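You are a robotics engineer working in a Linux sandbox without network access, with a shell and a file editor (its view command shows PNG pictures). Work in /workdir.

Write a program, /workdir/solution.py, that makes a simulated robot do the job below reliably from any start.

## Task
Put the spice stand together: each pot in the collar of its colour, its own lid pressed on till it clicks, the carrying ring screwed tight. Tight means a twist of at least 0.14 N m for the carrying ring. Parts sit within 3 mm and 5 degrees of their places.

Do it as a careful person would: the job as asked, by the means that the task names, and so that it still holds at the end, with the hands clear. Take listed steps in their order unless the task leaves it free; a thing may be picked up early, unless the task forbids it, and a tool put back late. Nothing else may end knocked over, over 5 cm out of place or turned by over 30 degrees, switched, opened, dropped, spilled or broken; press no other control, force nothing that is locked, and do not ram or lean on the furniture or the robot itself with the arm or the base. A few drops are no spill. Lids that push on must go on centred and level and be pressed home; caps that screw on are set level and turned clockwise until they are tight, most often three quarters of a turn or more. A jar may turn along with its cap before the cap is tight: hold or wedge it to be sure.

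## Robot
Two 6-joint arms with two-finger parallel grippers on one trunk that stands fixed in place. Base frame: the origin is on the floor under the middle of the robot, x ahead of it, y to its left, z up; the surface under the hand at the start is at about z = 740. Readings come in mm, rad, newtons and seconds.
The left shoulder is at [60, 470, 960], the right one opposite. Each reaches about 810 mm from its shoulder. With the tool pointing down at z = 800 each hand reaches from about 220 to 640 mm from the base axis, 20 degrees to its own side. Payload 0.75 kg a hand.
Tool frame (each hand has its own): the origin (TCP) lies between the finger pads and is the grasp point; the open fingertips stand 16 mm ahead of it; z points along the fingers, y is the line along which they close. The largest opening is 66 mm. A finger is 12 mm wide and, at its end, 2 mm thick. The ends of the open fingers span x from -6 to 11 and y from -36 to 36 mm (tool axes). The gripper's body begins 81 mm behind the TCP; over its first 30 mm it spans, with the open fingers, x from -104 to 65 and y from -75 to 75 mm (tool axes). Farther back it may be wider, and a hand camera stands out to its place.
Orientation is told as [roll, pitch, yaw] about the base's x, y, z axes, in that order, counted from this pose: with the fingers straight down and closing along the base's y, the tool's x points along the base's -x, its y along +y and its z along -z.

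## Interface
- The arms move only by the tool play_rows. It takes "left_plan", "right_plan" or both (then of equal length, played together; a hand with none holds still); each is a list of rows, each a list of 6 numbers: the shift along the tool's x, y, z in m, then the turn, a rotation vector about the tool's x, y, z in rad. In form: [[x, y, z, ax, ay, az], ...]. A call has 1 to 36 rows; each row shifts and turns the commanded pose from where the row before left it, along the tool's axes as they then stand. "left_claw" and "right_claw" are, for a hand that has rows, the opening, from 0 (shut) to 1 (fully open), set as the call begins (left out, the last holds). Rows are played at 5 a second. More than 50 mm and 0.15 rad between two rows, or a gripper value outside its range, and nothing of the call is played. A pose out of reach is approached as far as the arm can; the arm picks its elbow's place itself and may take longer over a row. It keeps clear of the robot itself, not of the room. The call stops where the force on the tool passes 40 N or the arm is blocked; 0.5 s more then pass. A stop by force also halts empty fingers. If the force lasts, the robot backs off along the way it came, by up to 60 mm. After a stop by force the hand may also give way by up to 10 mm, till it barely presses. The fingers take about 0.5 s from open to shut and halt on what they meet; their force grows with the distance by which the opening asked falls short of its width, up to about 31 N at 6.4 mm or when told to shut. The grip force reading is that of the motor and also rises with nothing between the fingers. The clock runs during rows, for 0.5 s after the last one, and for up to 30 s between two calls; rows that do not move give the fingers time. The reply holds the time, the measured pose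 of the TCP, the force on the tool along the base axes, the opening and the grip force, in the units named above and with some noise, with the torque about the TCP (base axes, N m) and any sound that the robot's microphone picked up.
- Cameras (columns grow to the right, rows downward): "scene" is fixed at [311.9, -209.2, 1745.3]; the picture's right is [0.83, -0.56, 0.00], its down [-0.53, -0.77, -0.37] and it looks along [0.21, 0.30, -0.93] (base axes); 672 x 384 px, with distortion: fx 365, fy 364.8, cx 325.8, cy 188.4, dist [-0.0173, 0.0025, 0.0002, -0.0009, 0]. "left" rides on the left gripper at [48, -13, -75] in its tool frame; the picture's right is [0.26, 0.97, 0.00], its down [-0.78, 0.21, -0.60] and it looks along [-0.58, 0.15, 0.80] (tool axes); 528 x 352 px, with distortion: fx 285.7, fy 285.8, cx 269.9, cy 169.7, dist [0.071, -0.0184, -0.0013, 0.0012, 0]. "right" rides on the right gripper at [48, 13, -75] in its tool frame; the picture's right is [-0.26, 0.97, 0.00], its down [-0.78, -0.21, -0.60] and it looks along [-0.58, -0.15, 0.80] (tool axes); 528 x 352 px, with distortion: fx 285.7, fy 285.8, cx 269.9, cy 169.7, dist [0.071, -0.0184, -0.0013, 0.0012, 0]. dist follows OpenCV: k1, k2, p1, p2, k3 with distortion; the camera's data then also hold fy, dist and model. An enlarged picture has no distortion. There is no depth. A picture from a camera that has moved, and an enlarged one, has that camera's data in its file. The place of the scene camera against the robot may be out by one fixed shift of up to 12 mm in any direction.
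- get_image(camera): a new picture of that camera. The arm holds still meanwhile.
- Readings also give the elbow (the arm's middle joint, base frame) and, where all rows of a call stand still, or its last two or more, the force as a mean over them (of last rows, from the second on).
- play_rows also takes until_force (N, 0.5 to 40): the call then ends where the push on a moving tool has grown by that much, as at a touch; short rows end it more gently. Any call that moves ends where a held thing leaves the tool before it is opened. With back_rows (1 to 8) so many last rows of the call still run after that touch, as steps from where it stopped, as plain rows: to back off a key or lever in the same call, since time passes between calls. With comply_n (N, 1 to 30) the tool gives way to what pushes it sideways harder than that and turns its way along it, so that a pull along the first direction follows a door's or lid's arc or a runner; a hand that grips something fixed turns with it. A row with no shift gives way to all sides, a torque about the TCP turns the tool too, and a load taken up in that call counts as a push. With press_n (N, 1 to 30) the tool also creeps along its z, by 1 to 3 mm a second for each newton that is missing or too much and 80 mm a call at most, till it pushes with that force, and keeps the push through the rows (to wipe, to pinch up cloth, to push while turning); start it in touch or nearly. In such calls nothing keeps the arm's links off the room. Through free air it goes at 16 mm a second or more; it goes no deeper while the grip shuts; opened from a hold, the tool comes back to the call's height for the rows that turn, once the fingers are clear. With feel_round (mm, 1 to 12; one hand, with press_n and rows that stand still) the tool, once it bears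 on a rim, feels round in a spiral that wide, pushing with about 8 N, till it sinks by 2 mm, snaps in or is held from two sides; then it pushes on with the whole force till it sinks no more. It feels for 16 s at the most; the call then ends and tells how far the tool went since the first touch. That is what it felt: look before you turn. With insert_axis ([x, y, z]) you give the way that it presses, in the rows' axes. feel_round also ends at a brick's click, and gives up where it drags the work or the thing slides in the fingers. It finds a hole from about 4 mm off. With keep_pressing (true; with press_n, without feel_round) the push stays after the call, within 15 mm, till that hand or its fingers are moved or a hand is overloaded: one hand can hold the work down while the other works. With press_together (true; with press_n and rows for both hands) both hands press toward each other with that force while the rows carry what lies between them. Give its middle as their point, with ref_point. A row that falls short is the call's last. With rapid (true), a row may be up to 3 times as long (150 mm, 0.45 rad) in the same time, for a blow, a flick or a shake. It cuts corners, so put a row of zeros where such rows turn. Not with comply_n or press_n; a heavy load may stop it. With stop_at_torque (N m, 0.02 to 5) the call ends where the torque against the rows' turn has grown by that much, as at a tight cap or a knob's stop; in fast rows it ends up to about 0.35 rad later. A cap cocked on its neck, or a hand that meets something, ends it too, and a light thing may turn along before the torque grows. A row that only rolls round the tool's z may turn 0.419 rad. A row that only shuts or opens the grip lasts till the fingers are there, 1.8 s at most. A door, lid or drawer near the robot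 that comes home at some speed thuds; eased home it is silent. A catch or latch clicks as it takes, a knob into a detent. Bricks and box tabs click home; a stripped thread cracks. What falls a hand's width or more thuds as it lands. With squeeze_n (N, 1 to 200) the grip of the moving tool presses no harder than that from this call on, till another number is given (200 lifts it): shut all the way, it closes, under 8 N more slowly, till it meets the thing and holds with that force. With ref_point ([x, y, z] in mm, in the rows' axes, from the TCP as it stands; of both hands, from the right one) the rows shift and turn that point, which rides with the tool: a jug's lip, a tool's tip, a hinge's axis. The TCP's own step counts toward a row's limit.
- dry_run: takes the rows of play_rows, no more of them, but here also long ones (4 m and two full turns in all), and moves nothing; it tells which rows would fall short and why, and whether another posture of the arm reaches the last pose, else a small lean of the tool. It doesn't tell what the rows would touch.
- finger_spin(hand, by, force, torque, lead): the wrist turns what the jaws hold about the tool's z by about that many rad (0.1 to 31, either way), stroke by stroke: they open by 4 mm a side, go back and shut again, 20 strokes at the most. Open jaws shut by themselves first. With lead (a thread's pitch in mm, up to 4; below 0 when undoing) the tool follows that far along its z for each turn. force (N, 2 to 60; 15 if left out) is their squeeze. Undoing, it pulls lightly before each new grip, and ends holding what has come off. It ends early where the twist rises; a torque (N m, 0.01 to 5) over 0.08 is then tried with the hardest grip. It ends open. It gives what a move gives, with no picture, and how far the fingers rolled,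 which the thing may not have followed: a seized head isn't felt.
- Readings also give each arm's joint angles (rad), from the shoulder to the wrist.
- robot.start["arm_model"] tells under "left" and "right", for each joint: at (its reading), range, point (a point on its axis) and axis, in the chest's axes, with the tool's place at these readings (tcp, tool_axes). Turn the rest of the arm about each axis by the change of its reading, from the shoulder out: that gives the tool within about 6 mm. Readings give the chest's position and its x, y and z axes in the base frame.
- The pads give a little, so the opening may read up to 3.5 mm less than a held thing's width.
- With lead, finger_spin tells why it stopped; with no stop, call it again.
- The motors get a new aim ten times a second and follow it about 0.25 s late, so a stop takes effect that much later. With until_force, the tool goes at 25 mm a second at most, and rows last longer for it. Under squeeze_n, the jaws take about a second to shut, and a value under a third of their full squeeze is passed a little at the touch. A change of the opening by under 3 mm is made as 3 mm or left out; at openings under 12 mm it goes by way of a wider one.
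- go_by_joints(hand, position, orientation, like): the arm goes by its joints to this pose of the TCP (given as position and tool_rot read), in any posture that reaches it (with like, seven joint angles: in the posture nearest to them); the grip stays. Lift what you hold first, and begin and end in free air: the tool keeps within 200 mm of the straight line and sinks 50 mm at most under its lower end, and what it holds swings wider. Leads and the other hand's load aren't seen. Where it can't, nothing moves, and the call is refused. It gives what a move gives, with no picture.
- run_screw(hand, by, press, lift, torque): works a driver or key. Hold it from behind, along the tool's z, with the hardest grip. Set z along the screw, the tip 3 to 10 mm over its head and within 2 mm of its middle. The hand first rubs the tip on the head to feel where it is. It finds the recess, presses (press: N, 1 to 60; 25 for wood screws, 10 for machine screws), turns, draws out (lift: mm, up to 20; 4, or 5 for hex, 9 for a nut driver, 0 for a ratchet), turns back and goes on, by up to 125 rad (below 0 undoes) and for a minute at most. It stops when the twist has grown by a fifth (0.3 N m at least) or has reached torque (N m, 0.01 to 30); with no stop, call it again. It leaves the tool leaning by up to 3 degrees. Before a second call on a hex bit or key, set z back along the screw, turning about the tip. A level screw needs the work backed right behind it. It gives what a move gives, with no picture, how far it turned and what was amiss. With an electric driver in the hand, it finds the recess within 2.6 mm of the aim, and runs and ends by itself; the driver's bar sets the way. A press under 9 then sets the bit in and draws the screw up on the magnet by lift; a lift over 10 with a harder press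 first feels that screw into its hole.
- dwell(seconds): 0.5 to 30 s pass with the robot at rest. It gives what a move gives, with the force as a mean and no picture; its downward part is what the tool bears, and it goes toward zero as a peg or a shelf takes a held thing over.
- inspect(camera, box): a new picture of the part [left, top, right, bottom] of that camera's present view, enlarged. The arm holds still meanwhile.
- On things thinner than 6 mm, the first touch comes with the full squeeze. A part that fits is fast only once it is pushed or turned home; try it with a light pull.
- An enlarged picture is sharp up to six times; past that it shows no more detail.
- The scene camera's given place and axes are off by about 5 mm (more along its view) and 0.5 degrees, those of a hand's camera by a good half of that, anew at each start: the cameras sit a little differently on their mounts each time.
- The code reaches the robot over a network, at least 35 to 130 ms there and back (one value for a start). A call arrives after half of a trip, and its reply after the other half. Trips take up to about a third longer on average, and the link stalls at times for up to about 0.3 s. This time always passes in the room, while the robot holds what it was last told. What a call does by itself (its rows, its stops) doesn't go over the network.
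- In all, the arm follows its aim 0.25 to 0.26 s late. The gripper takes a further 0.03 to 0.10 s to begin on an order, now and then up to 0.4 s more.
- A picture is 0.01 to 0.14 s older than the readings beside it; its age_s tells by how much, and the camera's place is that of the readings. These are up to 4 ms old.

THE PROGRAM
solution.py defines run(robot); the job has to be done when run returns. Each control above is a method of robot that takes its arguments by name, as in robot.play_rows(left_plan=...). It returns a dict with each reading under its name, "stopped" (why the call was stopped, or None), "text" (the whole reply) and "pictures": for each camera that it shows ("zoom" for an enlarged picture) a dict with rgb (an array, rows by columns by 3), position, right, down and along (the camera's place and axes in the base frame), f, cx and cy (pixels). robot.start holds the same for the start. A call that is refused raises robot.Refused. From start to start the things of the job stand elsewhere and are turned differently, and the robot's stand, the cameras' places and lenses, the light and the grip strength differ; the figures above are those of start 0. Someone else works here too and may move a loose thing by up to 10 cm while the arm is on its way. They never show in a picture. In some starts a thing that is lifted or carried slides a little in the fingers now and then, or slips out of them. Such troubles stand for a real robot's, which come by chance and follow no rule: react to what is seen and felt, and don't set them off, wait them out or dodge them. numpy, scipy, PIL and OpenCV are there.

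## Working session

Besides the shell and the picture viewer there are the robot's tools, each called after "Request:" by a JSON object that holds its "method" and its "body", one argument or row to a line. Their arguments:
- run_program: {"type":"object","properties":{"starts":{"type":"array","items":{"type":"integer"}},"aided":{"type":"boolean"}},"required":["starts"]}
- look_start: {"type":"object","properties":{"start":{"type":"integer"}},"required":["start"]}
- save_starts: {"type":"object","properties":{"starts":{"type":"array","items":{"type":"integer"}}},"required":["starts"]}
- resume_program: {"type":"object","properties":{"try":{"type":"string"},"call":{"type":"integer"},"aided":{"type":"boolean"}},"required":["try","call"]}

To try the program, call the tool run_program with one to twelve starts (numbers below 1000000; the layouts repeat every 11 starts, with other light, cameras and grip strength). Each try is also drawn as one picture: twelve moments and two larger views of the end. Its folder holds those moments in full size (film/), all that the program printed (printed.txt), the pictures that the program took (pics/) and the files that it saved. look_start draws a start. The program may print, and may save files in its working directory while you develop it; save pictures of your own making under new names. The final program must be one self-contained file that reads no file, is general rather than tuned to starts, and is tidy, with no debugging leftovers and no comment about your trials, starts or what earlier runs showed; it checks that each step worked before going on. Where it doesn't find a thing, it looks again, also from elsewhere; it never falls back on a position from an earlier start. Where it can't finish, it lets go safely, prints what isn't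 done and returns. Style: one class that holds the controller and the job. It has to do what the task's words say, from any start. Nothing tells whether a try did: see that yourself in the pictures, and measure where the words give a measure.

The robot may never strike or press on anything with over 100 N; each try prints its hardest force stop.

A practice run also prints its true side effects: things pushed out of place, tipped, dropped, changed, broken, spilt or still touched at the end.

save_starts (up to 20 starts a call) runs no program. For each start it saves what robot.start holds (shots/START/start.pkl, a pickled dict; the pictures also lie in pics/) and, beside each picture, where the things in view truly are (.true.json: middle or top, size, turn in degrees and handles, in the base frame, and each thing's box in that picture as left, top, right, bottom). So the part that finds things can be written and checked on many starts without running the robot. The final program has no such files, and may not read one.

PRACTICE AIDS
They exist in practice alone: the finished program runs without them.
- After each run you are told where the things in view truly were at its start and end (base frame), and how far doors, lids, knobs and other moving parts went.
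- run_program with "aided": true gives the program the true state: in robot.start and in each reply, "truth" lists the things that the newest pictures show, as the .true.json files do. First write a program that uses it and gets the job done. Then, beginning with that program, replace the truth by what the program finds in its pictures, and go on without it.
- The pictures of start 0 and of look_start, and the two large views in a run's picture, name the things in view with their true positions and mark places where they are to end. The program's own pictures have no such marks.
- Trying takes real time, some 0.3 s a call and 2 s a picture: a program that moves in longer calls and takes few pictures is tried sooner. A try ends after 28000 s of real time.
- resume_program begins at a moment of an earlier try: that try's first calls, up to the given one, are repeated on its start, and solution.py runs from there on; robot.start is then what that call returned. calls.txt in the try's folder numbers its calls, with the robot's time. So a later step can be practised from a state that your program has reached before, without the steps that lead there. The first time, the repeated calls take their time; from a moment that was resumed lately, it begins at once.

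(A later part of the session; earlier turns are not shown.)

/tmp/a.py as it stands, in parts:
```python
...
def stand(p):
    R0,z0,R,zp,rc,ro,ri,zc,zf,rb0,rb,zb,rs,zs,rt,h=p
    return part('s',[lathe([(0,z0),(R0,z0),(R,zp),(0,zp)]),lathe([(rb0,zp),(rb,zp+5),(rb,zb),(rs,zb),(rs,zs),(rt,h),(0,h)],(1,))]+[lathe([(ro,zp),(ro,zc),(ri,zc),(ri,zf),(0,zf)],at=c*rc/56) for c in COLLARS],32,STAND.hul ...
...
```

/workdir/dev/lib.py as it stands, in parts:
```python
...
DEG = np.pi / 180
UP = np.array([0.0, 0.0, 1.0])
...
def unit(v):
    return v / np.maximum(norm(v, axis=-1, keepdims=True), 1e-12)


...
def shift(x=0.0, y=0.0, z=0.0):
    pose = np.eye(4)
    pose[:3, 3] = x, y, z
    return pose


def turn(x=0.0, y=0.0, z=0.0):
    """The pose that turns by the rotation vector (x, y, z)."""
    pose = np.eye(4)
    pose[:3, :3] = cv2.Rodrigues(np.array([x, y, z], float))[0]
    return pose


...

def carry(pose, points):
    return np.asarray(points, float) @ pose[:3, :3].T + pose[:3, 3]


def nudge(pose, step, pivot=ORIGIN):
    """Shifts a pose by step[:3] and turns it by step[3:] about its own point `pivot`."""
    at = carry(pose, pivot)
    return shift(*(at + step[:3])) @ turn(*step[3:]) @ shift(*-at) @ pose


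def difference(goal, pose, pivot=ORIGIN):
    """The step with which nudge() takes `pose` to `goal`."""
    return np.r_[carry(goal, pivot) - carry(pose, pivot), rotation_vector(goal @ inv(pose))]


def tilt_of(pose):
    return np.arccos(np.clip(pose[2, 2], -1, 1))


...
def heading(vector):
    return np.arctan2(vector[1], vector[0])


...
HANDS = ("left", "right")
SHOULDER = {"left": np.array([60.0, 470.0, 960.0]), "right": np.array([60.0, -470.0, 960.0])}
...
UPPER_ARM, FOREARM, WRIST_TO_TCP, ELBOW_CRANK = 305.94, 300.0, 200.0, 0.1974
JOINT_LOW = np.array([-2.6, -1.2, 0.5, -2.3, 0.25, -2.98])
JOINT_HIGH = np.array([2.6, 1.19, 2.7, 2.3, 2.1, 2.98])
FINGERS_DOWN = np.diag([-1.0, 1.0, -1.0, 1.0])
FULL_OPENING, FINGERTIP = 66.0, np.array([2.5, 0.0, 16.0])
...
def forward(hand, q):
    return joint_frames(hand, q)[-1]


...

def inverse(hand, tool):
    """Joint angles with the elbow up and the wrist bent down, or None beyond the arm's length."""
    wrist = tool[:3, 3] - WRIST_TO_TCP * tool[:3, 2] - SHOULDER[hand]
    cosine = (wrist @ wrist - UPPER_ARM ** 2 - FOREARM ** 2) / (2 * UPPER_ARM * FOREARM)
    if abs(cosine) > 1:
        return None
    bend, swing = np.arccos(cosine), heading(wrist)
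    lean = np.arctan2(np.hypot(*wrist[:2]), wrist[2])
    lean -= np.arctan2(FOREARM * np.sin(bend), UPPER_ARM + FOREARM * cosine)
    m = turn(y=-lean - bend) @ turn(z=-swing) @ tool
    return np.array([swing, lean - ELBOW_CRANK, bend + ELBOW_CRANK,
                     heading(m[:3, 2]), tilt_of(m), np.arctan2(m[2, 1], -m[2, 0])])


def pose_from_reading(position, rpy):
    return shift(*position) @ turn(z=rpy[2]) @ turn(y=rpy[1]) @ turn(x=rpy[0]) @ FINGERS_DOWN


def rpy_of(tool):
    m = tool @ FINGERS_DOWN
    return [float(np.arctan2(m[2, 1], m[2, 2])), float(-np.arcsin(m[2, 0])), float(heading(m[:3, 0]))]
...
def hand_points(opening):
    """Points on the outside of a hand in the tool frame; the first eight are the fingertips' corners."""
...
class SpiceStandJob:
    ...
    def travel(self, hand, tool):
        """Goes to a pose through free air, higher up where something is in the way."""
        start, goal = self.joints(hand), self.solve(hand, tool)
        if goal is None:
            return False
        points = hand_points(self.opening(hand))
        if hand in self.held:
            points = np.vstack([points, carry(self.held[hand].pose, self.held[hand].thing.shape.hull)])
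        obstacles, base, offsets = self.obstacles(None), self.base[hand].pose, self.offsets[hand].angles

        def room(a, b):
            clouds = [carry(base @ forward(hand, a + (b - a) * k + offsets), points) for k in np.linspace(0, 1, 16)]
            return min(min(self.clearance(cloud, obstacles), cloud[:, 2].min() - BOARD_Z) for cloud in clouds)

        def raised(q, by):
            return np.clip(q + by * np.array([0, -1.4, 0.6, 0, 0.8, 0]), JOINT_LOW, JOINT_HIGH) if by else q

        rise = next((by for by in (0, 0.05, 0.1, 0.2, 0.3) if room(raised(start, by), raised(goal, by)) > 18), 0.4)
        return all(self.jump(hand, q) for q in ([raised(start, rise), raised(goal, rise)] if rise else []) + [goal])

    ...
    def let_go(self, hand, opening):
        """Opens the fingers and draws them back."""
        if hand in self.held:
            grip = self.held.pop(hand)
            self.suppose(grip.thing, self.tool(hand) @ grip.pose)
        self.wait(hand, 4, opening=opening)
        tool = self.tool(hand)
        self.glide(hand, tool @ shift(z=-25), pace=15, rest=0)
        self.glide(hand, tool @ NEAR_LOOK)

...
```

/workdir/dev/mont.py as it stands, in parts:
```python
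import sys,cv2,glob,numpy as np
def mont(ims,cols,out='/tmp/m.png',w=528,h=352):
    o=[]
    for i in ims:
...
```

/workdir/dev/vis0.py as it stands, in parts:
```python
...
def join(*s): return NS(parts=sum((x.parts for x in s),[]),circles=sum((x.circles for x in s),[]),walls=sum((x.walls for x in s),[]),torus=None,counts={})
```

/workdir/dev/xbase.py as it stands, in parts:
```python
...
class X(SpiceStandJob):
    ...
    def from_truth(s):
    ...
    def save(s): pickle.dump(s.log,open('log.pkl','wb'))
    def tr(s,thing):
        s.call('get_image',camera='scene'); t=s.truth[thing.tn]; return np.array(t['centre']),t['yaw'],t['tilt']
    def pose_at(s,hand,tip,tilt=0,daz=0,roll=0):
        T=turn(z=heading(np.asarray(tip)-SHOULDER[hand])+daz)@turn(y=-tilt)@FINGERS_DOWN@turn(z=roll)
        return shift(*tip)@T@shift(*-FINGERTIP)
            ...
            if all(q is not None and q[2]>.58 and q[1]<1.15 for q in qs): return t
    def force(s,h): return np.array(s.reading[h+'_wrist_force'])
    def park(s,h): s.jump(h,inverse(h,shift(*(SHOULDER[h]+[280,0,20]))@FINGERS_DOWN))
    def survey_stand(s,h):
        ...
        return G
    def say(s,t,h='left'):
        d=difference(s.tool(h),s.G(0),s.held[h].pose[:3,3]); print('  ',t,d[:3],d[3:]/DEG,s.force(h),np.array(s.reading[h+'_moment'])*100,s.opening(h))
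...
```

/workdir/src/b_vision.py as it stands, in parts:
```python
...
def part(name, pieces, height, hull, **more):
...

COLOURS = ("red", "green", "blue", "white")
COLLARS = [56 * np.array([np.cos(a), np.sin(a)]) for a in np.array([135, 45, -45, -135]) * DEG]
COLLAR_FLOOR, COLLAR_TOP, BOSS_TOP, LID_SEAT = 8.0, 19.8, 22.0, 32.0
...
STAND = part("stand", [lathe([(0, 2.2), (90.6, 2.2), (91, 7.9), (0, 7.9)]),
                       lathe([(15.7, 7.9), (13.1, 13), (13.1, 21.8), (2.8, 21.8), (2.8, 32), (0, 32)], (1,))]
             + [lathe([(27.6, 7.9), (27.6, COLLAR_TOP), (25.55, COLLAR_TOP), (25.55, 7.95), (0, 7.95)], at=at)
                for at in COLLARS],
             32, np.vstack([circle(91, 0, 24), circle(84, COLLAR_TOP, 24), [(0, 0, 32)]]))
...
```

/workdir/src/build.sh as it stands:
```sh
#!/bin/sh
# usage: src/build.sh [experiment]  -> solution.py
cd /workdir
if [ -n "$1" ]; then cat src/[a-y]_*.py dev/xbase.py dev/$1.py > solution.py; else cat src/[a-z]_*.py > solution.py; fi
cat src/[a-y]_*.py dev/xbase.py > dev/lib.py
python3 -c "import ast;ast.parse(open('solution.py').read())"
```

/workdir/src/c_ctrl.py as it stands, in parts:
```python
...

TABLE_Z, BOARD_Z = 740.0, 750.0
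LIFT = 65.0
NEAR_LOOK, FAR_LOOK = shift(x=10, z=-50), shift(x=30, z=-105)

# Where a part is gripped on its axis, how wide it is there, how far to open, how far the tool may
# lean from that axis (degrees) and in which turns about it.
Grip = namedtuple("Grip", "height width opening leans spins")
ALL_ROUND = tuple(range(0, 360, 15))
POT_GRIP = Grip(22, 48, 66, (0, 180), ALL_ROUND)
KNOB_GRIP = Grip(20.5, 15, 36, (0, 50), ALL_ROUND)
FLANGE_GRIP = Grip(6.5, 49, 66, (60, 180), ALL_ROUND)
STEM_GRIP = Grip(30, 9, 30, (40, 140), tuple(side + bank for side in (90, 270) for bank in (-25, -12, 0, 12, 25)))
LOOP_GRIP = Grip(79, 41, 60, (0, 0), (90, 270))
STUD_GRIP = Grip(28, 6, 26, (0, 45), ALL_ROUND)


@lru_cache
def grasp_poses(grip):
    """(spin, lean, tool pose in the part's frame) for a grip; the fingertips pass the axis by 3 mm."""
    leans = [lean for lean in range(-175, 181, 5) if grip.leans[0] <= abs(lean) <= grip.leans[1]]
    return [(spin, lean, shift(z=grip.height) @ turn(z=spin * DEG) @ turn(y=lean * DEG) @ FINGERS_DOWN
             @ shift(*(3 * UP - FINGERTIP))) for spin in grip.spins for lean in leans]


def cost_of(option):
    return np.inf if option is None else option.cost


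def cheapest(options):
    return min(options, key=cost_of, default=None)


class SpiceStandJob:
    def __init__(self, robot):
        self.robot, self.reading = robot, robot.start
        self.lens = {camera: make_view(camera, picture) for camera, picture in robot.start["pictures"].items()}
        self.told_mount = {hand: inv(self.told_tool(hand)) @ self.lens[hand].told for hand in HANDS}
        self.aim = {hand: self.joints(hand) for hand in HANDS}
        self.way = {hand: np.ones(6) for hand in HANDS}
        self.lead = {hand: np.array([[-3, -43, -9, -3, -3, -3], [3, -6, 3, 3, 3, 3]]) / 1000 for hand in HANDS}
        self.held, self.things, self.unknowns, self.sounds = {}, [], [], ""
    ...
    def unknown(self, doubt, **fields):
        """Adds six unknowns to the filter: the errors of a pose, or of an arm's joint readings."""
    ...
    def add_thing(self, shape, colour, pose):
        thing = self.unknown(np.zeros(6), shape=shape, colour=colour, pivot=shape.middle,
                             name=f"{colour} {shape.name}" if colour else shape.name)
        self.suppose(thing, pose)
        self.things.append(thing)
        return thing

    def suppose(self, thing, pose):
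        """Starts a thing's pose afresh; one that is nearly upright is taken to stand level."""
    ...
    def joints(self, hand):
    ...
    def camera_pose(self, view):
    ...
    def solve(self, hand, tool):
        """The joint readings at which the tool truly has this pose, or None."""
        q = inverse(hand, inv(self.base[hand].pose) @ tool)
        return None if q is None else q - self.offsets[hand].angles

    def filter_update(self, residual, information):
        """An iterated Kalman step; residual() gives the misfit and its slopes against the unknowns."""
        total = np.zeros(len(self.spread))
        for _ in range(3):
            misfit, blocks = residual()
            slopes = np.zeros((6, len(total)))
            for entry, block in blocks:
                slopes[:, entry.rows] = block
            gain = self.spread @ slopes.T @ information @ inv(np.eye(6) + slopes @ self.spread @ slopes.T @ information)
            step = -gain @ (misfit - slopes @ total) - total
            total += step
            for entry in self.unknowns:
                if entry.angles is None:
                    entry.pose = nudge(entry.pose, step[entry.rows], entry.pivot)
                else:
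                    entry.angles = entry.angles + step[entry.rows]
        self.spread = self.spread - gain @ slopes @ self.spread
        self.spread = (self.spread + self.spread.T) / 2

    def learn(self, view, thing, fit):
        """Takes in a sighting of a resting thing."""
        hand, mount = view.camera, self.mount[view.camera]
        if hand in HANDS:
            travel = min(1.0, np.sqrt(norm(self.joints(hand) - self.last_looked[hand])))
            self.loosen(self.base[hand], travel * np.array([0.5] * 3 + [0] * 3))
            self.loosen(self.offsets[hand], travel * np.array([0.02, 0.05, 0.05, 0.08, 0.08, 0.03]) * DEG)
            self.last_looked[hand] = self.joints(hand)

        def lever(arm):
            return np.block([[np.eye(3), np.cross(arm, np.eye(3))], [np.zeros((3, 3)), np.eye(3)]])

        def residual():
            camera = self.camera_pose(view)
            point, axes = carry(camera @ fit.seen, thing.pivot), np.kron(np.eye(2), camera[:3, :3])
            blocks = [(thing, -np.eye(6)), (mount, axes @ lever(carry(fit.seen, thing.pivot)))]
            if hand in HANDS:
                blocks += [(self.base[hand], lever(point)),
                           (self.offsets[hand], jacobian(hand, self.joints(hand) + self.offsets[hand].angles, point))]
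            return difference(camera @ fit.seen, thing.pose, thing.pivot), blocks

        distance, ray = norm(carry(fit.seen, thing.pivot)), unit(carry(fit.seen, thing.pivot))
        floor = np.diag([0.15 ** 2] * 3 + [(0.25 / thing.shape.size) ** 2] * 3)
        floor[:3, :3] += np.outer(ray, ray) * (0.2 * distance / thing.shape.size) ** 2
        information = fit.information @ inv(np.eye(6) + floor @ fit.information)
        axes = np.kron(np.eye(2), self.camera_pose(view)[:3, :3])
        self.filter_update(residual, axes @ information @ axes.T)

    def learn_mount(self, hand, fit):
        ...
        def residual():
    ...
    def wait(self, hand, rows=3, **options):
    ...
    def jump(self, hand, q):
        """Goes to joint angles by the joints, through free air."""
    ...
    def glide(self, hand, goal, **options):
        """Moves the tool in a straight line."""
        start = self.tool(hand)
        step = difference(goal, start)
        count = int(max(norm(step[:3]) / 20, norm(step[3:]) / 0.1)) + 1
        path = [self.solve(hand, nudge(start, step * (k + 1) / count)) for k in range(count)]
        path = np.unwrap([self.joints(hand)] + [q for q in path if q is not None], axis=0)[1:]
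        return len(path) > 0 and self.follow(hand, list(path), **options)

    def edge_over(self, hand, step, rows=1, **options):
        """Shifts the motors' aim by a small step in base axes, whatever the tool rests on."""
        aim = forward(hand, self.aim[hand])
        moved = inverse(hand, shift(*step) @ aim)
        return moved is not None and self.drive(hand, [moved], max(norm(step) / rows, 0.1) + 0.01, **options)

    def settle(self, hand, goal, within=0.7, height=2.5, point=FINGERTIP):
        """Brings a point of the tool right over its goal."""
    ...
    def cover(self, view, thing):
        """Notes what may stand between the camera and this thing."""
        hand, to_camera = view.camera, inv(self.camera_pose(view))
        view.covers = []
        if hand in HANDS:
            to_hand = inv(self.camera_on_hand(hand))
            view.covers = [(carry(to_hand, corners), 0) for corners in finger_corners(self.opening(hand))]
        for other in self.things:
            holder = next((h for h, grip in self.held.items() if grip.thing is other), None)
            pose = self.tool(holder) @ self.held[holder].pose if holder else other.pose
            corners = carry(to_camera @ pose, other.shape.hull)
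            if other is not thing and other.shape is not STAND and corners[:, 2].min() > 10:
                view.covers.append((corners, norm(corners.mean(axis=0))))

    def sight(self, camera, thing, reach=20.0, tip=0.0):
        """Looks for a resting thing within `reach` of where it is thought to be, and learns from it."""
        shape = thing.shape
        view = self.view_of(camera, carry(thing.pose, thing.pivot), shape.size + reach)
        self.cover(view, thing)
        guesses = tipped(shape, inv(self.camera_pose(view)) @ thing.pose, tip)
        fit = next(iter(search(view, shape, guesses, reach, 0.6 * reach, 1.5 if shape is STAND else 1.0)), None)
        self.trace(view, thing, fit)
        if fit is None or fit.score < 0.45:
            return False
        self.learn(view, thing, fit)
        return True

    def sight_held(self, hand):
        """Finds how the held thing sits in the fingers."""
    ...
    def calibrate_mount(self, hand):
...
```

```bash
cd /workdir && cp -r src /tmp/src_old && python3 - <<'E'
import re
p='src/a_geom.py'; s=open(p).read()
s=s.replace('''def carry(pose, points):
    return np.asarray(points, float) @ pose[:3, :3].T + pose[:3, 3]
''','''def carry(pose, points):
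    """Takes points out of a pose's frame; a stack of poses gives a stack of point lists."""
    return np.asarray(points, float) @ pose[..., :3, :3].swapaxes(-1, -2) + (pose[:, None] if pose.ndim > 2 else pose)[..., :3, 3]


def spins(count):
    """Turns about z that divide the circle evenly."""
    return np.array([turn(z=2 * np.pi * k / count) for k in range(count)])
''')
s=s.replace("np.clip(pose[2, 2], -1, 1)","np.clip(pose[..., 2, 2], -1, 1)")
s=s.replace("np.arctan2(vector[1], vector[0])","np.arctan2(vector[..., 1], vector[..., 0])")
a=s.index('def inverse('); b=s.index('def pose_from_reading')
s=s[:a]+'''def inverse(hand, tool):
    """Joint angles with the elbow up and the wrist bent down, for one pose or a stack; NaN where out of reach."""
    wrist = tool[..., :3, 3] - WRIST_TO_TCP * tool[..., :3, 2] - SHOULDER[hand]
    cosine = (np.square(wrist).sum(axis=-1) - UPPER_ARM ** 2 - FOREARM ** 2) / (2 * UPPER_ARM * FOREARM)
    bend = np.arccos(np.where(np.abs(cosine) <= 1, cosine, np.nan))
    lean = np.arctan2(norm(wrist[..., :2], axis=-1), wrist[..., 2])
    lean = lean - np.arctan2(FOREARM * np.sin(bend), UPPER_ARM + FOREARM * cosine)
    out, c, s = unit(wrist * (1, 1, 0)), np.cos(lean + bend)[..., None], np.sin(lean + bend)[..., None]
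    m = np.stack([c * out - s * UP, np.cross(UP, out), s * out + c * UP], axis=-2) @ tool[..., :3, :3]
    return np.stack([heading(wrist), lean - ELBOW_CRANK, bend + ELBOW_CRANK, heading(m[..., 2]), tilt_of(m),
                     np.arctan2(m[..., 2, 1], -m[..., 2, 0])], axis=-1)


def gaze(hand, point, distance, tilt, swing=0.0, roll=0.0):
    """The tool pose from which the hand's camera sees a point just past the fingertips."""
    facing = turn(z=heading(point - SHOULDER[hand]) + swing) @ turn(y=-tilt) @ FINGERS_DOWN @ turn(z=roll)
    return shift(*point) @ facing @ shift(0.4 * distance - 48, 0, 75 - 0.92 * distance)


'''+s[b:]
open(p,'w').write(s)

p='src/b_vision.py'; s=open(p).read()
s=s.replace('''COLOURS = (''','''def loaded(stand, parts):
    """The stand's shape with turned parts on it; `parts` holds their shapes and places."""
    pieces = [stand]
    for shape, (x, y, z) in parts:
        faces, walls = ([((x, y), (r1, z1 + z), (r2, z2 + z)) for _, (r1, z1), (r2, z2) in segments]
                        for segments in (shape.faces, shape.walls))
        pieces.append(SimpleNamespace(faces=faces, walls=walls, lines=[],
                                      circles=[((x, y), r, height + z) for _, r, height in shape.circles]))
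    return part(stand.name, pieces, stand.height, stand.hull)


COLOURS = (''')
open(p,'w').write(s)

p='src/c_ctrl.py'; s=open(p).read()
a=s.index('TABLE_Z, BOARD_Z'); b=s.index('class SpiceStandJob')
s=s[:a]+'''TABLE_Z, BOARD_Z = 740.0, 750.0
LIFT = 65.0
NEAR_LOOK = shift(x=10, z=-50)
LEG_COST = 6.0

# Where a part is gripped on its axis, how wide it is there, how far to open, how far the tool may lean
# from that axis and in which turns about it (degrees), and whether the part can be fitted from this grip.
Grip = namedtuple("Grip", "height width opening leans spins fits")
POT_GRIP = Grip(22, 48, 66, (0, 180), (0,), True)
KNOB_GRIP = Grip(20.5, 15, 36, (0, 50), (0,), True)
FLANGE_GRIP = Grip(6.5, 49, 66, (60, 180), (0,), False)
STEM_GRIP = Grip(32, 9, 26, (40, 140), (65, 78, 90, 102, 115), False)
LOOP_GRIP = Grip(79, 41, 62, (0, 0), (90,), True)
STUD_GRIP = Grip(28, 6, 26, (0, 45), (0,), False)
GRIPS = {"pot": (POT_GRIP,), "lid": (KNOB_GRIP, FLANGE_GRIP), "ring": (STEM_GRIP, LOOP_GRIP), "stand": (STUD_GRIP,)}

# The turns about its axis that leave a part's grips as they are, and the tilts (degrees) at which it may
# be let go on the way, each with the tilt that it then comes to rest at.
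SYMMETRY = {"pot": spins(24), "lid": spins(24), "ring": spins(2), "stand": spins(24)}
RELEASES = {"pot": ((0, 0), (30, 0), (90, 90)), "lid": ((0, 0), (35, 0)), "ring": ((0, 0), (95.4, 95.4))}


@lru_cache
def grasp_poses(grip):
    """A grip's tool poses in the part's frame; the fingertips pass the part's axis by 3 mm."""
    leans = [lean for lean in range(-175, 181, 5) if grip.leans[0] <= abs(lean) <= grip.leans[1]]
    return np.array([shift(z=grip.height) @ turn(z=spin * DEG) @ turn(y=lean * DEG) @ FINGERS_DOWN
                     @ shift(*(3 * UP - FINGERTIP)) for spin in grip.spins for lean in leans])


def resting(shape, point, tilt, yaw):
    """The pose in which a shape, tilted by so many degrees, stands on a level surface round a point."""
    pose = turn(z=yaw) @ turn(x=tilt * DEG)
    return shift(*(point - (*carry(pose, shape.middle)[:2], carry(pose, shape.hull)[:, 2].min()))) @ pose


def cheapest(options):
    """The option of least cost, or None if all costs are infinite."""
    return min((option for option in options if np.isfinite(option.cost)), key=lambda option: option.cost, default=None)


'''+s[b:]
s=s.replace('''        thing = self.unknown(np.zeros(6), shape=shape, colour=colour, pivot=shape.middle,
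                             name=f"{colour} {shape.name}" if colour else shape.name)''','''        thing = self.unknown(np.zeros(6), shape=shape, kind=shape.name, colour=colour, pivot=shape.middle, seat=None,
                             name=f"{colour} {shape.name}" if colour else shape.name)''')
s=s.replace('''        """The joint readings at which the tool truly has this pose, or None."""
        q = inverse(hand, inv(self.base[hand].pose) @ tool)
        return None if q is None else q - self.offsets[hand].angles
''','''        """The joint readings at which the tool truly has this pose."""
        return inverse(hand, inv(self.base[hand].pose) @ tool) - self.offsets[hand].angles
''')
s=s.replace('''    def filter_update(self, residual, information):
        """An iterated Kalman step; residual() gives the misfit and its slopes against the unknowns."""
        total = np.zeros(len(self.spread))
        for _ in range(3):''','''    def filter_update(self, residual, information, gate=np.inf):
        """An iterated Kalman step; residual() gives the misfit and its slopes against the unknowns.

        Returns False, and changes nothing, if the misfit is more than `gate` standard deviations.
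        """
        total = np.zeros(len(self.spread))
        for iteration in range(3):''')
s=s.replace('''            gain = self.spread @ slopes.T @ information @ inv(np.eye(6) + slopes @ self.spread @ slopes.T @ information)
''','''            weight = information @ inv(np.eye(6) + slopes @ self.spread @ slopes.T @ information)
            if iteration == 0:
                self.surprise = np.sqrt(abs(misfit @ weight @ misfit))
                if self.surprise > gate:
                    return False
            gain = self.spread @ slopes.T @ weight
''')
s=s.replace('''        self.spread = (self.spread + self.spread.T) / 2
''','''        self.spread = (self.spread + self.spread.T) / 2
        return True
''')
s=s.replace('''        """Takes in a sighting of a resting thing."""''','''        """Takes in a sighting of a resting thing; one that is far from where it was is taken to have moved."""''')
s=s.replace('''        self.filter_update(residual, axes @ information @ axes.T)
''','''        if not self.filter_update(residual, axes @ information @ axes.T, gate=7):
            self.suppose(thing, self.camera_pose(view) @ fit.seen)
            self.filter_update(residual, axes @ information @ axes.T, gate=12)
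        self.ride()

    def ride(self):
        """Keeps the parts that are in their seats with the stand."""
        for thing in self.things:
            if thing.seat is not None:
                thing.pose = self.stand.pose @ thing.seat
''')
s=s.replace("[q for q in path if q is not None]","[q for q in path if np.isfinite(q).all()]")
s=s.replace("return moved is not None and self.drive","return np.isfinite(moved).all() and self.drive")
s=s.replace('''            if other is not thing and other.shape is not STAND and corners[:, 2].min() > 10:''','''            part_of_it = other is thing or (thing is self.stand and other.seat is not None)
            if not part_of_it and other is not self.stand and corners[:, 2].min() > 10:''')
s=s.replace("1.5 if shape is STAND else 1.0","1.5 if thing is self.stand else 1.0")
open(p,'w').write(s)
E
cat > src/d_plan.py <<'E'

    # ------------------------------------------------------------ planning

    def is_held(self, thing):
        return any(hold.thing is thing for hold in self.held.values())

    def obstacles(self, *skip):
        """Upright cylinders (x, y, radius, top) round all resting things but those in `skip`."""
        x, y, z = self.stand.pose[:3, 3]
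        cylinders = [(x, y, 91, z + COLLAR_TOP)]
        for thing in self.things:
            if self.is_held(thing) or any(thing is other for other in skip):
                continue
            corners, middle = carry(thing.pose, thing.shape.hull), carry(thing.pose, thing.pivot)
            radius = 12 if thing is self.stand else norm((corners - middle)[:, :2], axis=1).max()
            if thing.kind == "lid" and tilt_of(thing.pose) < 5 * DEG:
                cylinders += [(*middle[:2], radius, thing.pose[2, 3] + 10), (*middle[:2], 7.5, corners[:, 2].max())]
            else:
                cylinders.append((*middle[:2], radius, corners[:, 2].max()))
        return np.array(cylinders)

    def clearance(self, points, obstacles):
        """The least distance from a list of points to the obstacles and to the leaflet behind the board."""
        x, y, z = np.moveaxis(points, -1, 0)
        room = self.home[0, 3] + 178 + 0.5 * (z - TABLE_Z) - x
        for cx, cy, radius, top in obstacles:
            room = np.minimum(room, np.maximum(np.hypot(x - cx, y - cy) - radius, z - top))
        return room.min(axis=-1)

    def strain(self, hand, tools):
        """How near to its joints' limits the arm comes at each pose; infinite beyond them."""
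        q = self.solve(hand, tools)
        margin = np.minimum(q - JOINT_LOW, JOINT_HIGH - q) / (0.1, 0.1, 0.2, 0.6, 0.4, 0.5)
        strain = np.square(np.maximum(1 - margin, 0)).sum(axis=-1) + 0.05 * np.abs(q[..., [3, 5]]).sum(axis=-1)
        return np.where((margin >= 0).all(axis=-1), strain, np.inf)

    def pose_costs(self, hand, tools, opening, obstacles, floor):
        """The cost of working at each tool pose; infinite where the hand has no room or no way in."""
        costs = np.full(tools.shape[:-2], np.inf)
        usable = (tools[..., 2, 2] < -np.cos(53 * DEG)) & (np.abs(tools[..., 2, 1]) < 0.5)
        tools = tools[usable]
        strain = np.max([self.strain(hand, way) for way in (tools, tools @ NEAR_LOOK, shift(z=LIFT) @ tools)], axis=0)
        usable[usable], tools, strain = np.isfinite(strain), tools[np.isfinite(strain)], strain[np.isfinite(strain)]
        points = carry(tools, hand_points(opening))
        room = np.min([self.clearance(points, obstacles), self.clearance(points - 25 * tools[:, None, :3, 2], obstacles),
                       points[:, 24:, 2].min(axis=1) - max(floor, BOARD_Z), 8 * (points[:, :8, 2].min(axis=1) - floor + 1)],
                      axis=0)
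        tilt, glance = np.pi - tilt_of(tools), np.pi - tilt_of(tools @ self.told_mount[hand])
        cost = strain + (tilt / (25 * DEG)) ** 2 + (glance / (55 * DEG)) ** 2 + 8 * tools[:, 2, 1] ** 2
        costs[usable] = np.where(room < 0, np.inf, cost + 4 * np.maximum(1 - room / 14, 0) ** 2)
        return costs

    def berth(self, thing, poses, extra=0.0, is_seat=False, skip=()):
        """A place where a thing can rest, in any of these poses, with the cost of each hand's grasps there."""
        berth = SimpleNamespace(poses=poses, is_seat=is_seat, extra=extra, onward=0.0 if is_seat else np.inf, costs={},
                                obstacles=self.obstacles(thing, *skip), floor=carry(poses[0], thing.shape.hull)[:, 2].min())
        for hand, grip in product(HANDS, GRIPS[thing.kind]):
            if grip.fits or not is_seat:
                berth.costs[hand, grip] = self.pose_costs(hand, poses[:, None] @ grasp_poses(grip), grip.opening,
                                                          berth.obstacles, berth.floor)
        return berth

    def seat_of(self, thing):
        """Where a part belongs, in the stand's frame."""
        if thing.kind == "ring":
            return shift(z=BOSS_TOP)
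        return shift(*COLLARS[COLOURS.index(thing.colour)], COLLAR_FLOOR + LID_SEAT * (thing.kind == "lid"))

    def free_spots(self, thing):
        """Clear spots on the table in front of the board: one that both hands reach and one for each hand."""
        obstacles, spots = self.obstacles(thing), []
        for middle in (0, 170, -170):
            row = [np.array([self.home[0, 3] - 230, middle + y, TABLE_Z]) for y in (0, 35, -35, 70, -70)]
            spots += [spot for spot in row if self.clearance(spot[None], obstacles) > thing.shape.size + 15][:1]
        return spots

    def berths(self, thing):
        """A part's seat and the places where it may be put down on the way, each with the cost from there on."""
        below = [other for other in self.things if other.kind == "pot" and other.colour == thing.colour]
        berths = [self.berth(thing, self.stand.pose @ self.seat_of(thing) @ spins(24), is_seat=True, skip=below + [self.stand])]
        for spot in self.free_spots(thing):
            upright = self.berth(thing, resting(thing.shape, spot, 0, 0) @ spins(24))
            upright.ends_as = upright
            berths.append(upright)
            for (tilt, final_tilt), yaw in product(RELEASES[thing.kind][1:], np.arange(12) * 30 * DEG):
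                if thing.kind == "ring" or tilt_of(thing.pose) > 60 * DEG:
                    berths.append(self.berth(thing, resting(thing.shape, spot, tilt, yaw) @ SYMMETRY[thing.kind], 3.0))
                    berths[-1].ends_as = berths[-1] if final_tilt else upright
        for _ in range(3):
            onward = self.onward_costs(berths)
            for berth in berths[1:]:
                legs = [(costs.min(axis=0) + onward[key]).min() for key, costs in berth.ends_as.costs.items()]
                berth.onward = LEG_COST + berth.extra + min(legs)
        return berths

    @staticmethod
    def onward_costs(berths):
        """For each hand and grasp, the cost of the best way on once the part is held like that."""
        onward = {}
        for berth in berths:
            for key, costs in berth.costs.items():
                onward[key] = np.minimum(onward.get(key, np.inf), costs.min(axis=0) + berth.onward)
        return onward

    def best_grasp(self, thing, hands=HANDS):
        """The grasp with which the best way to the thing's seat begins, or None."""
        variants = SYMMETRY[thing.kind]
        onward = {} if thing is self.stand else self.onward_costs(self.berths(thing))
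        options = []
        for (hand, grip), costs in self.berth(thing, thing.pose @ variants).costs.items():
            costs = costs + onward.get((hand, grip), 0.0 if thing is self.stand else np.inf)
            variant, grasp = np.unravel_index(costs.argmin(), costs.shape)
            if hand in hands:
                options.append(SimpleNamespace(cost=costs.min(), hand=hand, grip=grip,
                                               local=variants[variant] @ grasp_poses(grip)[grasp]))
        return cheapest(options)

    def best_placing(self, hand):
        """Where and in which pose the held thing is best put next, or None."""
        hold, options = self.held[hand], []
        for berth in self.berths(hold.thing):
            if (hand, hold.grip) in berth.costs:
                costs = self.pose_costs(hand, berth.poses @ inv(hold.pose), hold.grip.opening, berth.obstacles, berth.floor)
                options.append(SimpleNamespace(cost=costs.min() + berth.onward, pose=berth.poses[costs.argmin()],
                                               is_seat=berth.is_seat))
        return cheapest(options)

    def travel(self, hand, tool):
        """Goes to a pose through free air, higher up where something is in the way."""
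        start, goal = self.joints(hand), self.solve(hand, tool)
        if not np.isfinite(goal).all():
            return False
        points = hand_points(self.opening(hand))
        if hand in self.held:
            points = np.vstack([points, carry(self.held[hand].pose, self.held[hand].thing.shape.hull)])
        obstacles, base, offsets = self.obstacles(), self.base[hand].pose, self.offsets[hand].angles

        def room(a, b):
            clouds = carry(np.array([base @ forward(hand, q + offsets) for q in np.linspace(a, b, 25)]), points)
            return np.minimum(self.clearance(clouds, obstacles), clouds[..., 2].min(axis=1) - BOARD_Z)

        def raised(q, by):
            return np.clip(q + by * np.array([0, -1.4, 0.6, 0, 0.8, 0]), JOINT_LOW, JOINT_HIGH) if by else q

        direct = room(start, goal)
        if direct.min() > min(18, direct[0] - 1, direct[-1] - 1):
            return self.jump(hand, goal)
        rise = next((by for by in (0.05, 0.1, 0.2, 0.3) if room(raised(start, by), raised(goal, by)).min() > 18), 0.4)
        return all(self.jump(hand, q) for q in (raised(start, rise), raised(goal, rise), goal))

    def face(self, hand, point, distance, swing=0.0, roll=0.0):
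        """Takes the hand to where its camera has a good view of a point."""
        choices = np.array(list(product((1, 1.2, 1.5, 1.9), np.arange(0, 46, 5) * DEG)))
        tools = np.array([gaze(hand, point, distance * far, tilt, swing, roll) for far, tilt in choices])
        points = carry(tools, hand_points(FULL_OPENING))
        room = np.minimum(self.clearance(points, self.obstacles()), points[..., 2].min(axis=1) - BOARD_Z - 20)
        costs = np.where(room > 25, self.strain(hand, tools) + 6 * choices[:, 0] + ((choices[:, 1] - 0.15) / 0.45) ** 2, np.inf)
        return np.isfinite(costs.min()) and self.travel(hand, tools[costs.argmin()])

    def park(self, hand):
        """Takes the hand aside, out of the scene camera's view of the board."""
        tool = shift(*(SHOULDER[hand] + (280, 0, 20))) @ FINGERS_DOWN
        if np.abs(self.solve(hand, tool) - self.joints(hand)).max() > 0.15:
            self.travel(hand, tool)

    def calibrate(self, hand):
        """Learns the errors of an arm and its camera from its own fingers and three views of the stand."""
        seen = 0
        for swing, roll in ((0, 0), (-30, -25), (30, 25)):
            if self.face(hand, carry(self.stand.pose, self.stand.pivot), 230, swing * DEG, roll * DEG):
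                if not seen:
                    self.calibrate_mount(hand)
                seen += self.sight(hand, self.stand, 15 if seen else 40, 0 if seen else 4 * DEG)
        return seen >= 2

    # ------------------------------------------------------------ handling

    def locate(self, hand, thing, reach=30.0):
        """Looks for a thing that may have moved."""
        self.suppose(thing, thing.pose)
        return self.sight(hand, thing, reach, 5 * DEG)

    def grip(self, thing, hands=HANDS):
        """Looks at a thing from afar and from near and shuts the fingers on it; returns the grasp, or None."""
        grasp = self.best_grasp(thing, hands)
        if grasp is None:
            return None
        hand = grasp.hand
        self.park(HANDS[hand == "left"])
        self.wait(hand, 1, opening=FULL_OPENING)
        if not (self.face(hand, carry(thing.pose, thing.pivot), 190) and self.locate(hand, thing)):
            return None
        grasp = self.best_grasp(thing, [hand])
        if grasp is None:
            return None
        self.wait(hand, 1, opening=grasp.grip.opening)
        if not (self.travel(hand, thing.pose @ grasp.local @ NEAR_LOOK) and self.sight(hand, thing, 8)):
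            return None
        tool = thing.pose @ grasp.local
        self.settle(hand, tool @ shift(z=-28), 1.5, 4)
        self.settle(hand, tool, 0.8, 1.5)
        self.wait(hand, 5, opening=0)
        if not -5 < self.opening(hand) - grasp.grip.width < 3:
            self.let_go(hand, grasp.grip.opening)
            return None
        return grasp

    def pick(self, thing):
        """Picks a part up; returns the hand that has it, or None."""
        grasp = self.grip(thing)
        if grasp is None:
            return None
        hand = grasp.hand
        in_hand = inv(self.tool(hand)) @ thing.pose
        in_hand = shift(y=-carry(in_hand, (0, 0, grasp.grip.height))[1]) @ in_hand
        self.held[hand] = SimpleNamespace(thing=thing, pose=in_hand, grip=grasp.grip)
        self.glide(hand, shift(z=LIFT) @ self.tool(hand), pace=20)
        return hand if self.holding(hand) and self.sight_held(hand) else None

    def holding(self, hand):
        return self.opening(hand) > self.held[hand].grip.width - 5

    def let_go(self, hand, opening=None):
        """Opens the fingers and draws them back."""
        if hand in self.held:
            hold = self.held.pop(hand)
            self.suppose(hold.thing, self.tool(hand) @ hold.pose)
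            opening = hold.grip.opening
        self.wait(hand, 4, opening=opening)
        tool = self.tool(hand)
        self.glide(hand, tool @ shift(z=-25), pace=15, rest=0)
        self.glide(hand, tool @ NEAR_LOOK)

    def put_down(self, hand, pose):
        """Sets the held part down on the table."""
        hold = self.held[hand]
        if not (self.travel(hand, shift(z=LIFT) @ pose @ inv(hold.pose)) and self.holding(hand)):
            return False
        self.glide(hand, shift(z=20) @ pose @ inv(hold.pose))
        if not (self.holding(hand) and self.sight_held(hand)):
            return False
        goal = pose @ inv(hold.pose)
        self.settle(hand, shift(z=7) @ goal, 3, 3)
        self.glide(hand, shift(z=-2) @ goal, free=False, pace=4, rest=2)
        self.let_go(hand)
        return self.locate(hand, hold.thing, 12)
E
python3 - <<'E'
p='/workdir/dev/xbase.py'; s=open(p).read()
a=s.index("    def pose_at("); b=s.index("    def force(")
s=s[:a]+s[b:]
a=s.index("    def park("); b=s.index("    def say(")
s=s[:a]+'''    def learn(s,view,thing,fit):
        p=thing.pose; super().learn(view,thing,fit); d=difference(thing.pose,p,thing.pivot)
        if s.verbose: print('      surprise %.1f'%s.surprise,d[:3],d[3:]/DEG)
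    def show(s,g): 
        print('grasp',g and (g.hand,g.grip.height,'%.1f'%g.cost))
    def cal(s,h):
        ok=s.calibrate(h); print('cal',h,ok,s.offsets[h].angles/DEG,s.base[h].pose[:3,3],s.mount[h].pose[:3,3])
    def drag(s,to):
        h='left'
        for _ in range(8):
            d=np.r_[to-s.stand.pose[:2,3],0]
            if norm(d)<5: break
            d*=min(1,40/norm(d)); g=s.grip(s.stand,[h]); print('drag',g and g.cost,s.opening(h))
            t0=s.tool(h); s.glide(h,shift(*d)@t0,free=False,pace=12); m=difference(s.tool(h),t0)[:3]; p=s.stand.pose[:3,3].copy()
            s.stand.pose=shift(*m[:2])@s.stand.pose; s.let_go(h,26); s.locate(h,s.stand); print('   hand',m,'stand',s.stand.pose[:3,3]-p,s.reading['time'])
'''+s[b:]
open(p,'w').write(s)
E
cat > dev/x4.py <<'E'

def run(robot):
    s=X(robot); s.from_truth()
    try:
      s.park('left'); s.cal('right'); s.park('right'); s.cal('left')
      c=s.stand.pose[:2,3]; sh=SHOULDER['left'][:2]; s.drag(sh+unit(c-sh)*562)
      th=s.by['ring']
      for leg in range(4):
        t=time.time(); h=s.pick(th)
        if not h: print('pick failed',s.held); break
        pl=s.best_placing(h); print('LEG',h,s.opening(h),'tilt %.0f'%(180-tilt_of(s.tool(h))/DEG),'->',pl.is_seat,pl.pose[:3,3],'%.0f'%(tilt_of(pl.pose)/DEG),'%.1f'%pl.cost,s.reading['time'])
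        if pl.is_seat: break
        print('put',s.put_down(h,pl.pose),th.pose[:3,3],tilt_of(th.pose)/DEG,s.tr(th))
      if h and pl.is_seat:
        s.travel(h,shift(z=LIFT)@pl.pose@inv(s.held[h].pose)); s.sight(h,s.stand,10); s.sight_held(h)
        pickle.dump({k:v for k,v in vars(s).items() if k not in('robot','log')},open('state.pkl','wb'))
    finally: s.save()
E
src/build.sh x4 && cat > /tmp/t.py <<'E'
import sys,pickle,json,glob,time; sys.path.insert(0,'/workdir/dev')
from lib import *
for st in range(11):
    start=pickle.load(open(f'/workdir/shots/{st}/start.pkl','rb'))
    t=json.load(open(glob.glob(f'/workdir/shots/{st}/pics/*scene.true.json')[0]))
    if isinstance(t,dict): t=t.get('things',t)
    start['truth']=t
    s=X(SimpleNamespace(start=start)); s.from_truth()
    c=s.stand.pose[:2,3]; sh=SHOULDER['left'][:2]; s.stand.pose[:2,3]=sh+unit(c-sh)*562
    out=[]
    t0=time.time()
    for th in s.things:
        g=s.best_grasp(th); out.append('%s:%s'%(th.name[:1]+th.kind[0],g and '%s%.0f/%.0f'%(g.hand[0],g.cost,180-tilt_of(th.pose@g.local)/DEG)))
    print(st,' '.join(out),'%.1f'%(time.time()-t0))
E
python3 /tmp/t.py
```

```text
0 ss:l2/0 rr:r34/25 rp:r9/40 rl:l1/5 gp:l2/5 gl:l6/40 bp:r9/5 bl:l1/5 wp:l2/10 wl:l1/15 0.9
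1 ss:l2/0 rr:r17/51 rp:r14/40 rl:l1/5 gp:l2/10 gl:l3/30 bp:r5/25 bl:l1/5 wp:l2/5 wl:r8/5 0.9
2 ss:l2/0 rr:r21/51 rp:r22/50 rl:l1/5 gp:l3/20 gl:r8/5 bp:r6/30 bl:l1/10 wp:l2/10 wl:l4/35 0.9
3 ss:l2/0 rr:r35/25 rp:l6/30 rl:l1/5 gp:l2/0 gl:r6/40 bp:r9/5 bl:l1/5 wp:l2/10 wl:r5/35 0.9
4 ss:l2/0 rr:r29/5 rp:l2/5 rl:l3/10 gp:l5/25 gl:r4/35 bp:r3/20 bl:l1/5 wp:l2/0 wl:r6/40 0.9
5 ss:l2/0 rr:r19/50 rp:l14/45 rl:l1/5 gp:r5/30 gl:r3/30 bp:r3/15 bl:l8/30 wp:l2/5 wl:r4/35 0.9
6 ss:l2/0 rr:r29/6 rp:r10/20 rl:l1/5 gp:l2/10 gl:r8/5 bp:r5/30 bl:l1/5 wp:l2/5 wl:r8/5 0.8
7 ss:l2/0 rr:r18/51 rp:r9/10 rl:l1/5 gp:l2/10 gl:l4/30 bp:r3/20 bl:l1/5 wp:l2/5 wl:r5/35 0.9
8 ss:l2/0 rr:r30/10 rp:r12/25 rl:l1/5 gp:l2/10 gl:r4/35 bp:r3/20 bl:l1/5 wp:l2/5 wl:l2/20 0.9
9 ss:l2/0 rr:r17/50 rp:r12/30 rl:l1/5 gp:l2/5 gl:r8/5 bp:r9/5 bl:l1/15 wp:l2/5 wl:l1/10 0.9
10 ss:l2/0 rr:r17/50 rp:l7/35 rl:l1/5 gp:l2/10 gl:l3/25 bp:r6/35 bl:l1/5 wp:l2/5 wl:r8/5 0.9
```

Request:
{"method": "run_program", "body": {
  "starts": [10],
  "aided": true
}}

```text
start 10: the program ran to its end; ended at 70 s after 61 calls; force stops 0; side effects: none; picture: runs/019_start10/film.png
truly, at the start (base frame, mm): round spice stand middle [539.0, 115.0, 766.0], turned -94.0 degrees; red spice pot middle [685.0, 129.0, 769.0], turned -101.0 degrees; green spice pot middle [639.0, 295.0, 769.0], turned 63.0 degrees; blue spice pot middle [594.0, -108.0, 769.0], turned -92.0 degrees; white spice pot middle [540.0, 461.0, 769.0], turned 80.0 degrees; red pot lid middle [422.0, 401.0, 764.0], turned 105.0 degrees; green pot lid middle [486.0, -50.0, 764.0], turned -23.0 degrees; blue pot lid middle [472.0, 294.0, 764.0], turned -25.0 degrees; white pot lid middle [443.0, -219.0, 764.0], turned -134.0 degrees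; carrying ring middle [654.0, -149.0, 759.0], turned -24.0 degrees; grey felt board middle [549.0, 139.0, 750.0], turned -92.0 degrees
truly, at the end (base frame, mm): round spice stand middle [510.0, 134.0, 766.0], turned -93.0 degrees; red spice pot middle [685.0, 129.0, 769.0], turned -101.0 degrees; green spice pot middle [639.0, 295.0, 769.0], turned 63.0 degrees; blue spice pot middle [594.0, -108.0, 769.0], turned -92.0 degrees; white spice pot middle [540.0, 461.0, 769.0], turned 80.0 degrees; red pot lid middle [422.0, 401.0, 764.0], turned 105.0 degrees; green pot lid middle [486.0, -50.0, 764.0], turned -23.0 degrees; blue pot lid middle [472.0, 294.0, 764.0], turned -25.0 degrees; white pot lid middle [443.0, -219.0, 764.0], turned -134.0 degrees; carrying ring middle [672.0, -137.0, 757.0], turned -53.0 degrees; grey felt board middle [549.0, 139.0, 750.0], turned -92.0 degrees; leaflet middle [837.0, 158.0, 873.0], turned -93.0 degrees
([ 0. ,  0. , 49.5]), angles=None, shape=namespace(torus=(79, 16.5, 4), faces=[((0, 0), (0, 0.01), (4, 0)), ((0, 0), (4, 0), (13, 0)), ((0, 0), (13, 0), (13, 4)), ((0, 0), (13, 4), (8, 10)), ((0, 0), (8, 10), (5, 18)), ((0, 0), (5, 18), (4.5, 52)), ((0, 0), (4.5, 52), (7.5, 57)), ((0, 0), (7.5, 57), (3, 62))], circles=[((0, 0), 4, 0), ((0, 0), 13, 0), ((0, 0), 13, 4), ((0, 0), 8, 10), ((0, 0), 7.5, 57)], walls=[((0, 0), (13, 0), (13, 4)), ((0, 0), (13, 4), (8, 10)), ((0, 0), (8, 10), (5, 18)), ((0, 0), (5, 18), (4.5, 52)), ((0, 0), (4.5, 52), (7.5, 57)), ((0, 0), (7.5, 57), (3, 62))], lines=[], name='ring', height=99, middle=array([ 0. ,  0. , 49.5]), hull=array([[ 13. ,   0. ,   0. ],
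       [ 11.3,   6.5,   0. ],
       [  6.5,  11.3,   0. ],
       [  0. ,  13. ,   0. ],
       [ -6.5,  11.3,   0. ],
       [-11.3,   6.5,   0. ],
       [-13. ,   0. ,   0. ],
       [-11.3,  -6.5,   0. ],
       [ -6.5, -11.3,   0. ],
       [ -0. , -13. ,   0. ],
       [  6.5, -11.3,   0. ],
       [ 11.3,  -6.5,   0. ],
       [ 13. ,   0. ,   4. ],
       [ 11.3,   6.5,   4. ],
       [  6.5,  11.3,   4. ],
       [  0. ,  13. ,   4. ],
       [ -6.5,  11.3,   4. ],
       [-11.3,   6.5,   4. ],
       [-13. ,   0. ,   4. ],
       [-11.3,  -6.5,   4. ],
       [ -6.5, -11.3,   4. ],
       [ -0. , -13. ,   4. ],
       [  6.5, -11.3,   4. ],
       [ 11.3,  -6.5,   4. ],
       [ 19.5,  -4. ,  79. ],
       [ 16.9,  -4. ,  88.8],
       [  9.8,  -4. ,  95.9],
       [  0. ,  -4. ,  98.5],
       [ -9.7,  -4. ,  95.9],
       [-16.9,  -4. ,  88.8],
       [-19.5,  -4. ,  79. ],
       [-16.9,  -4. ,  69.2],
       [ -9.8,  -4. ,  62.1],
       [ -0. ,  -4. ,  59.5],
       [  9.8,  -4. ,  62.1],
       [ 16.9,  -4. ,  69.2],
       [ 19.5,   4. ,  79. ],
       [ 16.9,   4. ,  88.8],
       [  9.8,   4. ,  95.9],
       [  0. ,   4. ,  98.5],
       [ -9.7,   4. ,  95.9],
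       [-16.9,   4. ,  88.8],
       [-19.5,   4. ,  79. ],
       [-16.9,   4. ,  69.2],
       [ -9.8,   4. ,  62.1],
       [ -0. ,   4. ,  59.5],
       [  9.8,   4. ,  62.1],
       [ 16.9,   4. ,  69.2]]), size=np.float64(51.178608812667036)), kind='ring', colour=None, seat=None, name='ring', rows=slice(48, 54, None), tn='carrying ring'), pose=array([[  0.1,  -0.6,   0.8, -22.1],
       [ -1. ,  -0.2,  -0. ,   0.1],
       [  0.2,  -0.8,  -0.6,  33.6],
       [  0. ,   0. ,   0. ,   1. ]]), grip=Grip(height=32, width=9, opening=26, leans=(40, 140), spins=(65, 78, 90, 102, 115), fits=False))}
```

```bash
cd /workdir/runs/019_start10 && grep -v '^ *\[' printed.txt | cut -c1-200 | head -50; ls; python3 ../../dev/mont.py 2 $(ls t0*.jpg | tail -4)
```

```text
   t0 fingers 0.97 [  0.4  -3.3 -11.3] [ 0. -0.  0.]
   t1 stand 0.71 [ 1.5 -2.4 -2.6] [-0.9  0.5 -1.1]
      surprise 1.2 [0.  0.1 0. ] [-0.   0.  -0.3]
   t2 stand 0.72 [-0.4  0.1  0.4] [0.1 0.  0. ]
      surprise 0.5 [-0. -0.  0.] [-0.  0.  0.]
   t3 stand 0.72 [ 0.1  0.4 -0.2] [-0.   0.3  0.1]
      surprise 1.0 [ 0. -0.  0.] [-0.   0.   0.1]
cal right True [ 0.  -0.1  0.2  0.4 -0.8 -0.9] [-1.2 -2.1 -0.4] [-0.6  2.9 10.8]
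   t4 fingers 0.94 [-3.7 -1.2 -4.9] [ 0. -0. -0.]
   t5 stand 0.67 [-2.2  2.8 -2.6] [1.  1.6 0.5]
      surprise 1.3 [ 0.1 -0.1  0. ] [0. 0. 0.]
   t6 stand 0.67 [-0.1 -0.   0.2] [ 0.   0.3 -0.1]
      surprise 0.5 [ 0. -0.  0.] [-0.  0. -0.]
   t7 stand 0.68 [-0.2  0.  -0.4] [-0.1  0.1 -0.1]
      surprise 0.6 [0. 0. 0.] [ 0. -0. -0.]
cal left True [-0.2 -0.4  0.7  0.3 -1.9  0.1] [-2.3  1.5 -0.3] [3.6 0.9 4.7]
   t8 stand 0.66 [ 0.3  0.1 -0.1] [ 0.2 -0.1  0.1]
      surprise 0.4 [ 0.3  0.1 -0.1] [ 0. -0.  0.]
   t9 stand 0.70 [-0.1  0.8  0.7] [-0.6 -0.1 -0. ]
      surprise 1.4 [-0.3  0.1  0.2] [-0.   0.   0.1]
drag 2.4017361428204778 5.3
   t10 stand 0.70 [-0.8 -0.5 -0.1] [-0.3 -0.   0.9]
      surprise 0.6 [-0.9 -0.5 -0.2] [-0.   0.   0.9]
   hand [-28.5  20.1  -1. ] stand [-29.5  19.7  -0.2] 48.8
   t11 ring 0.61 [ 5.3  2.  -6.3] [5.1 2.9 1.1]
      surprise 0.9 [ 5.1  1.9 -6. ] [5. 3. 1.]
   t12 ring 0.49 [-1.   2.2  2.8] [0.8 1.5 0.1]
      surprise 2.4 [-1.7 -0.1  1.7] [ 0.2  1.8 -0.1]
   !! play_rows 70.3 stopped in row 6 (right hand): the held thing left the tool; the commanded pose is now the measured one ['stopped in row 6 (right hand): the held thing left the tool; the commande
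pick failed {'right': namespace(thing=namespace(pose=array([[   0.9,    0.1,   -0.4,  677.3],
calls.txt
film
film.png
log.pkl
pics
printed.txt
solution.py
t000.jpg
t001.jpg
t002.jpg
t003.jpg
t004.jpg
t005.jpg
t006.jpg
t007.jpg
t008.jpg
t009.jpg
t010.jpg
t011.jpg
t012.jpg
```

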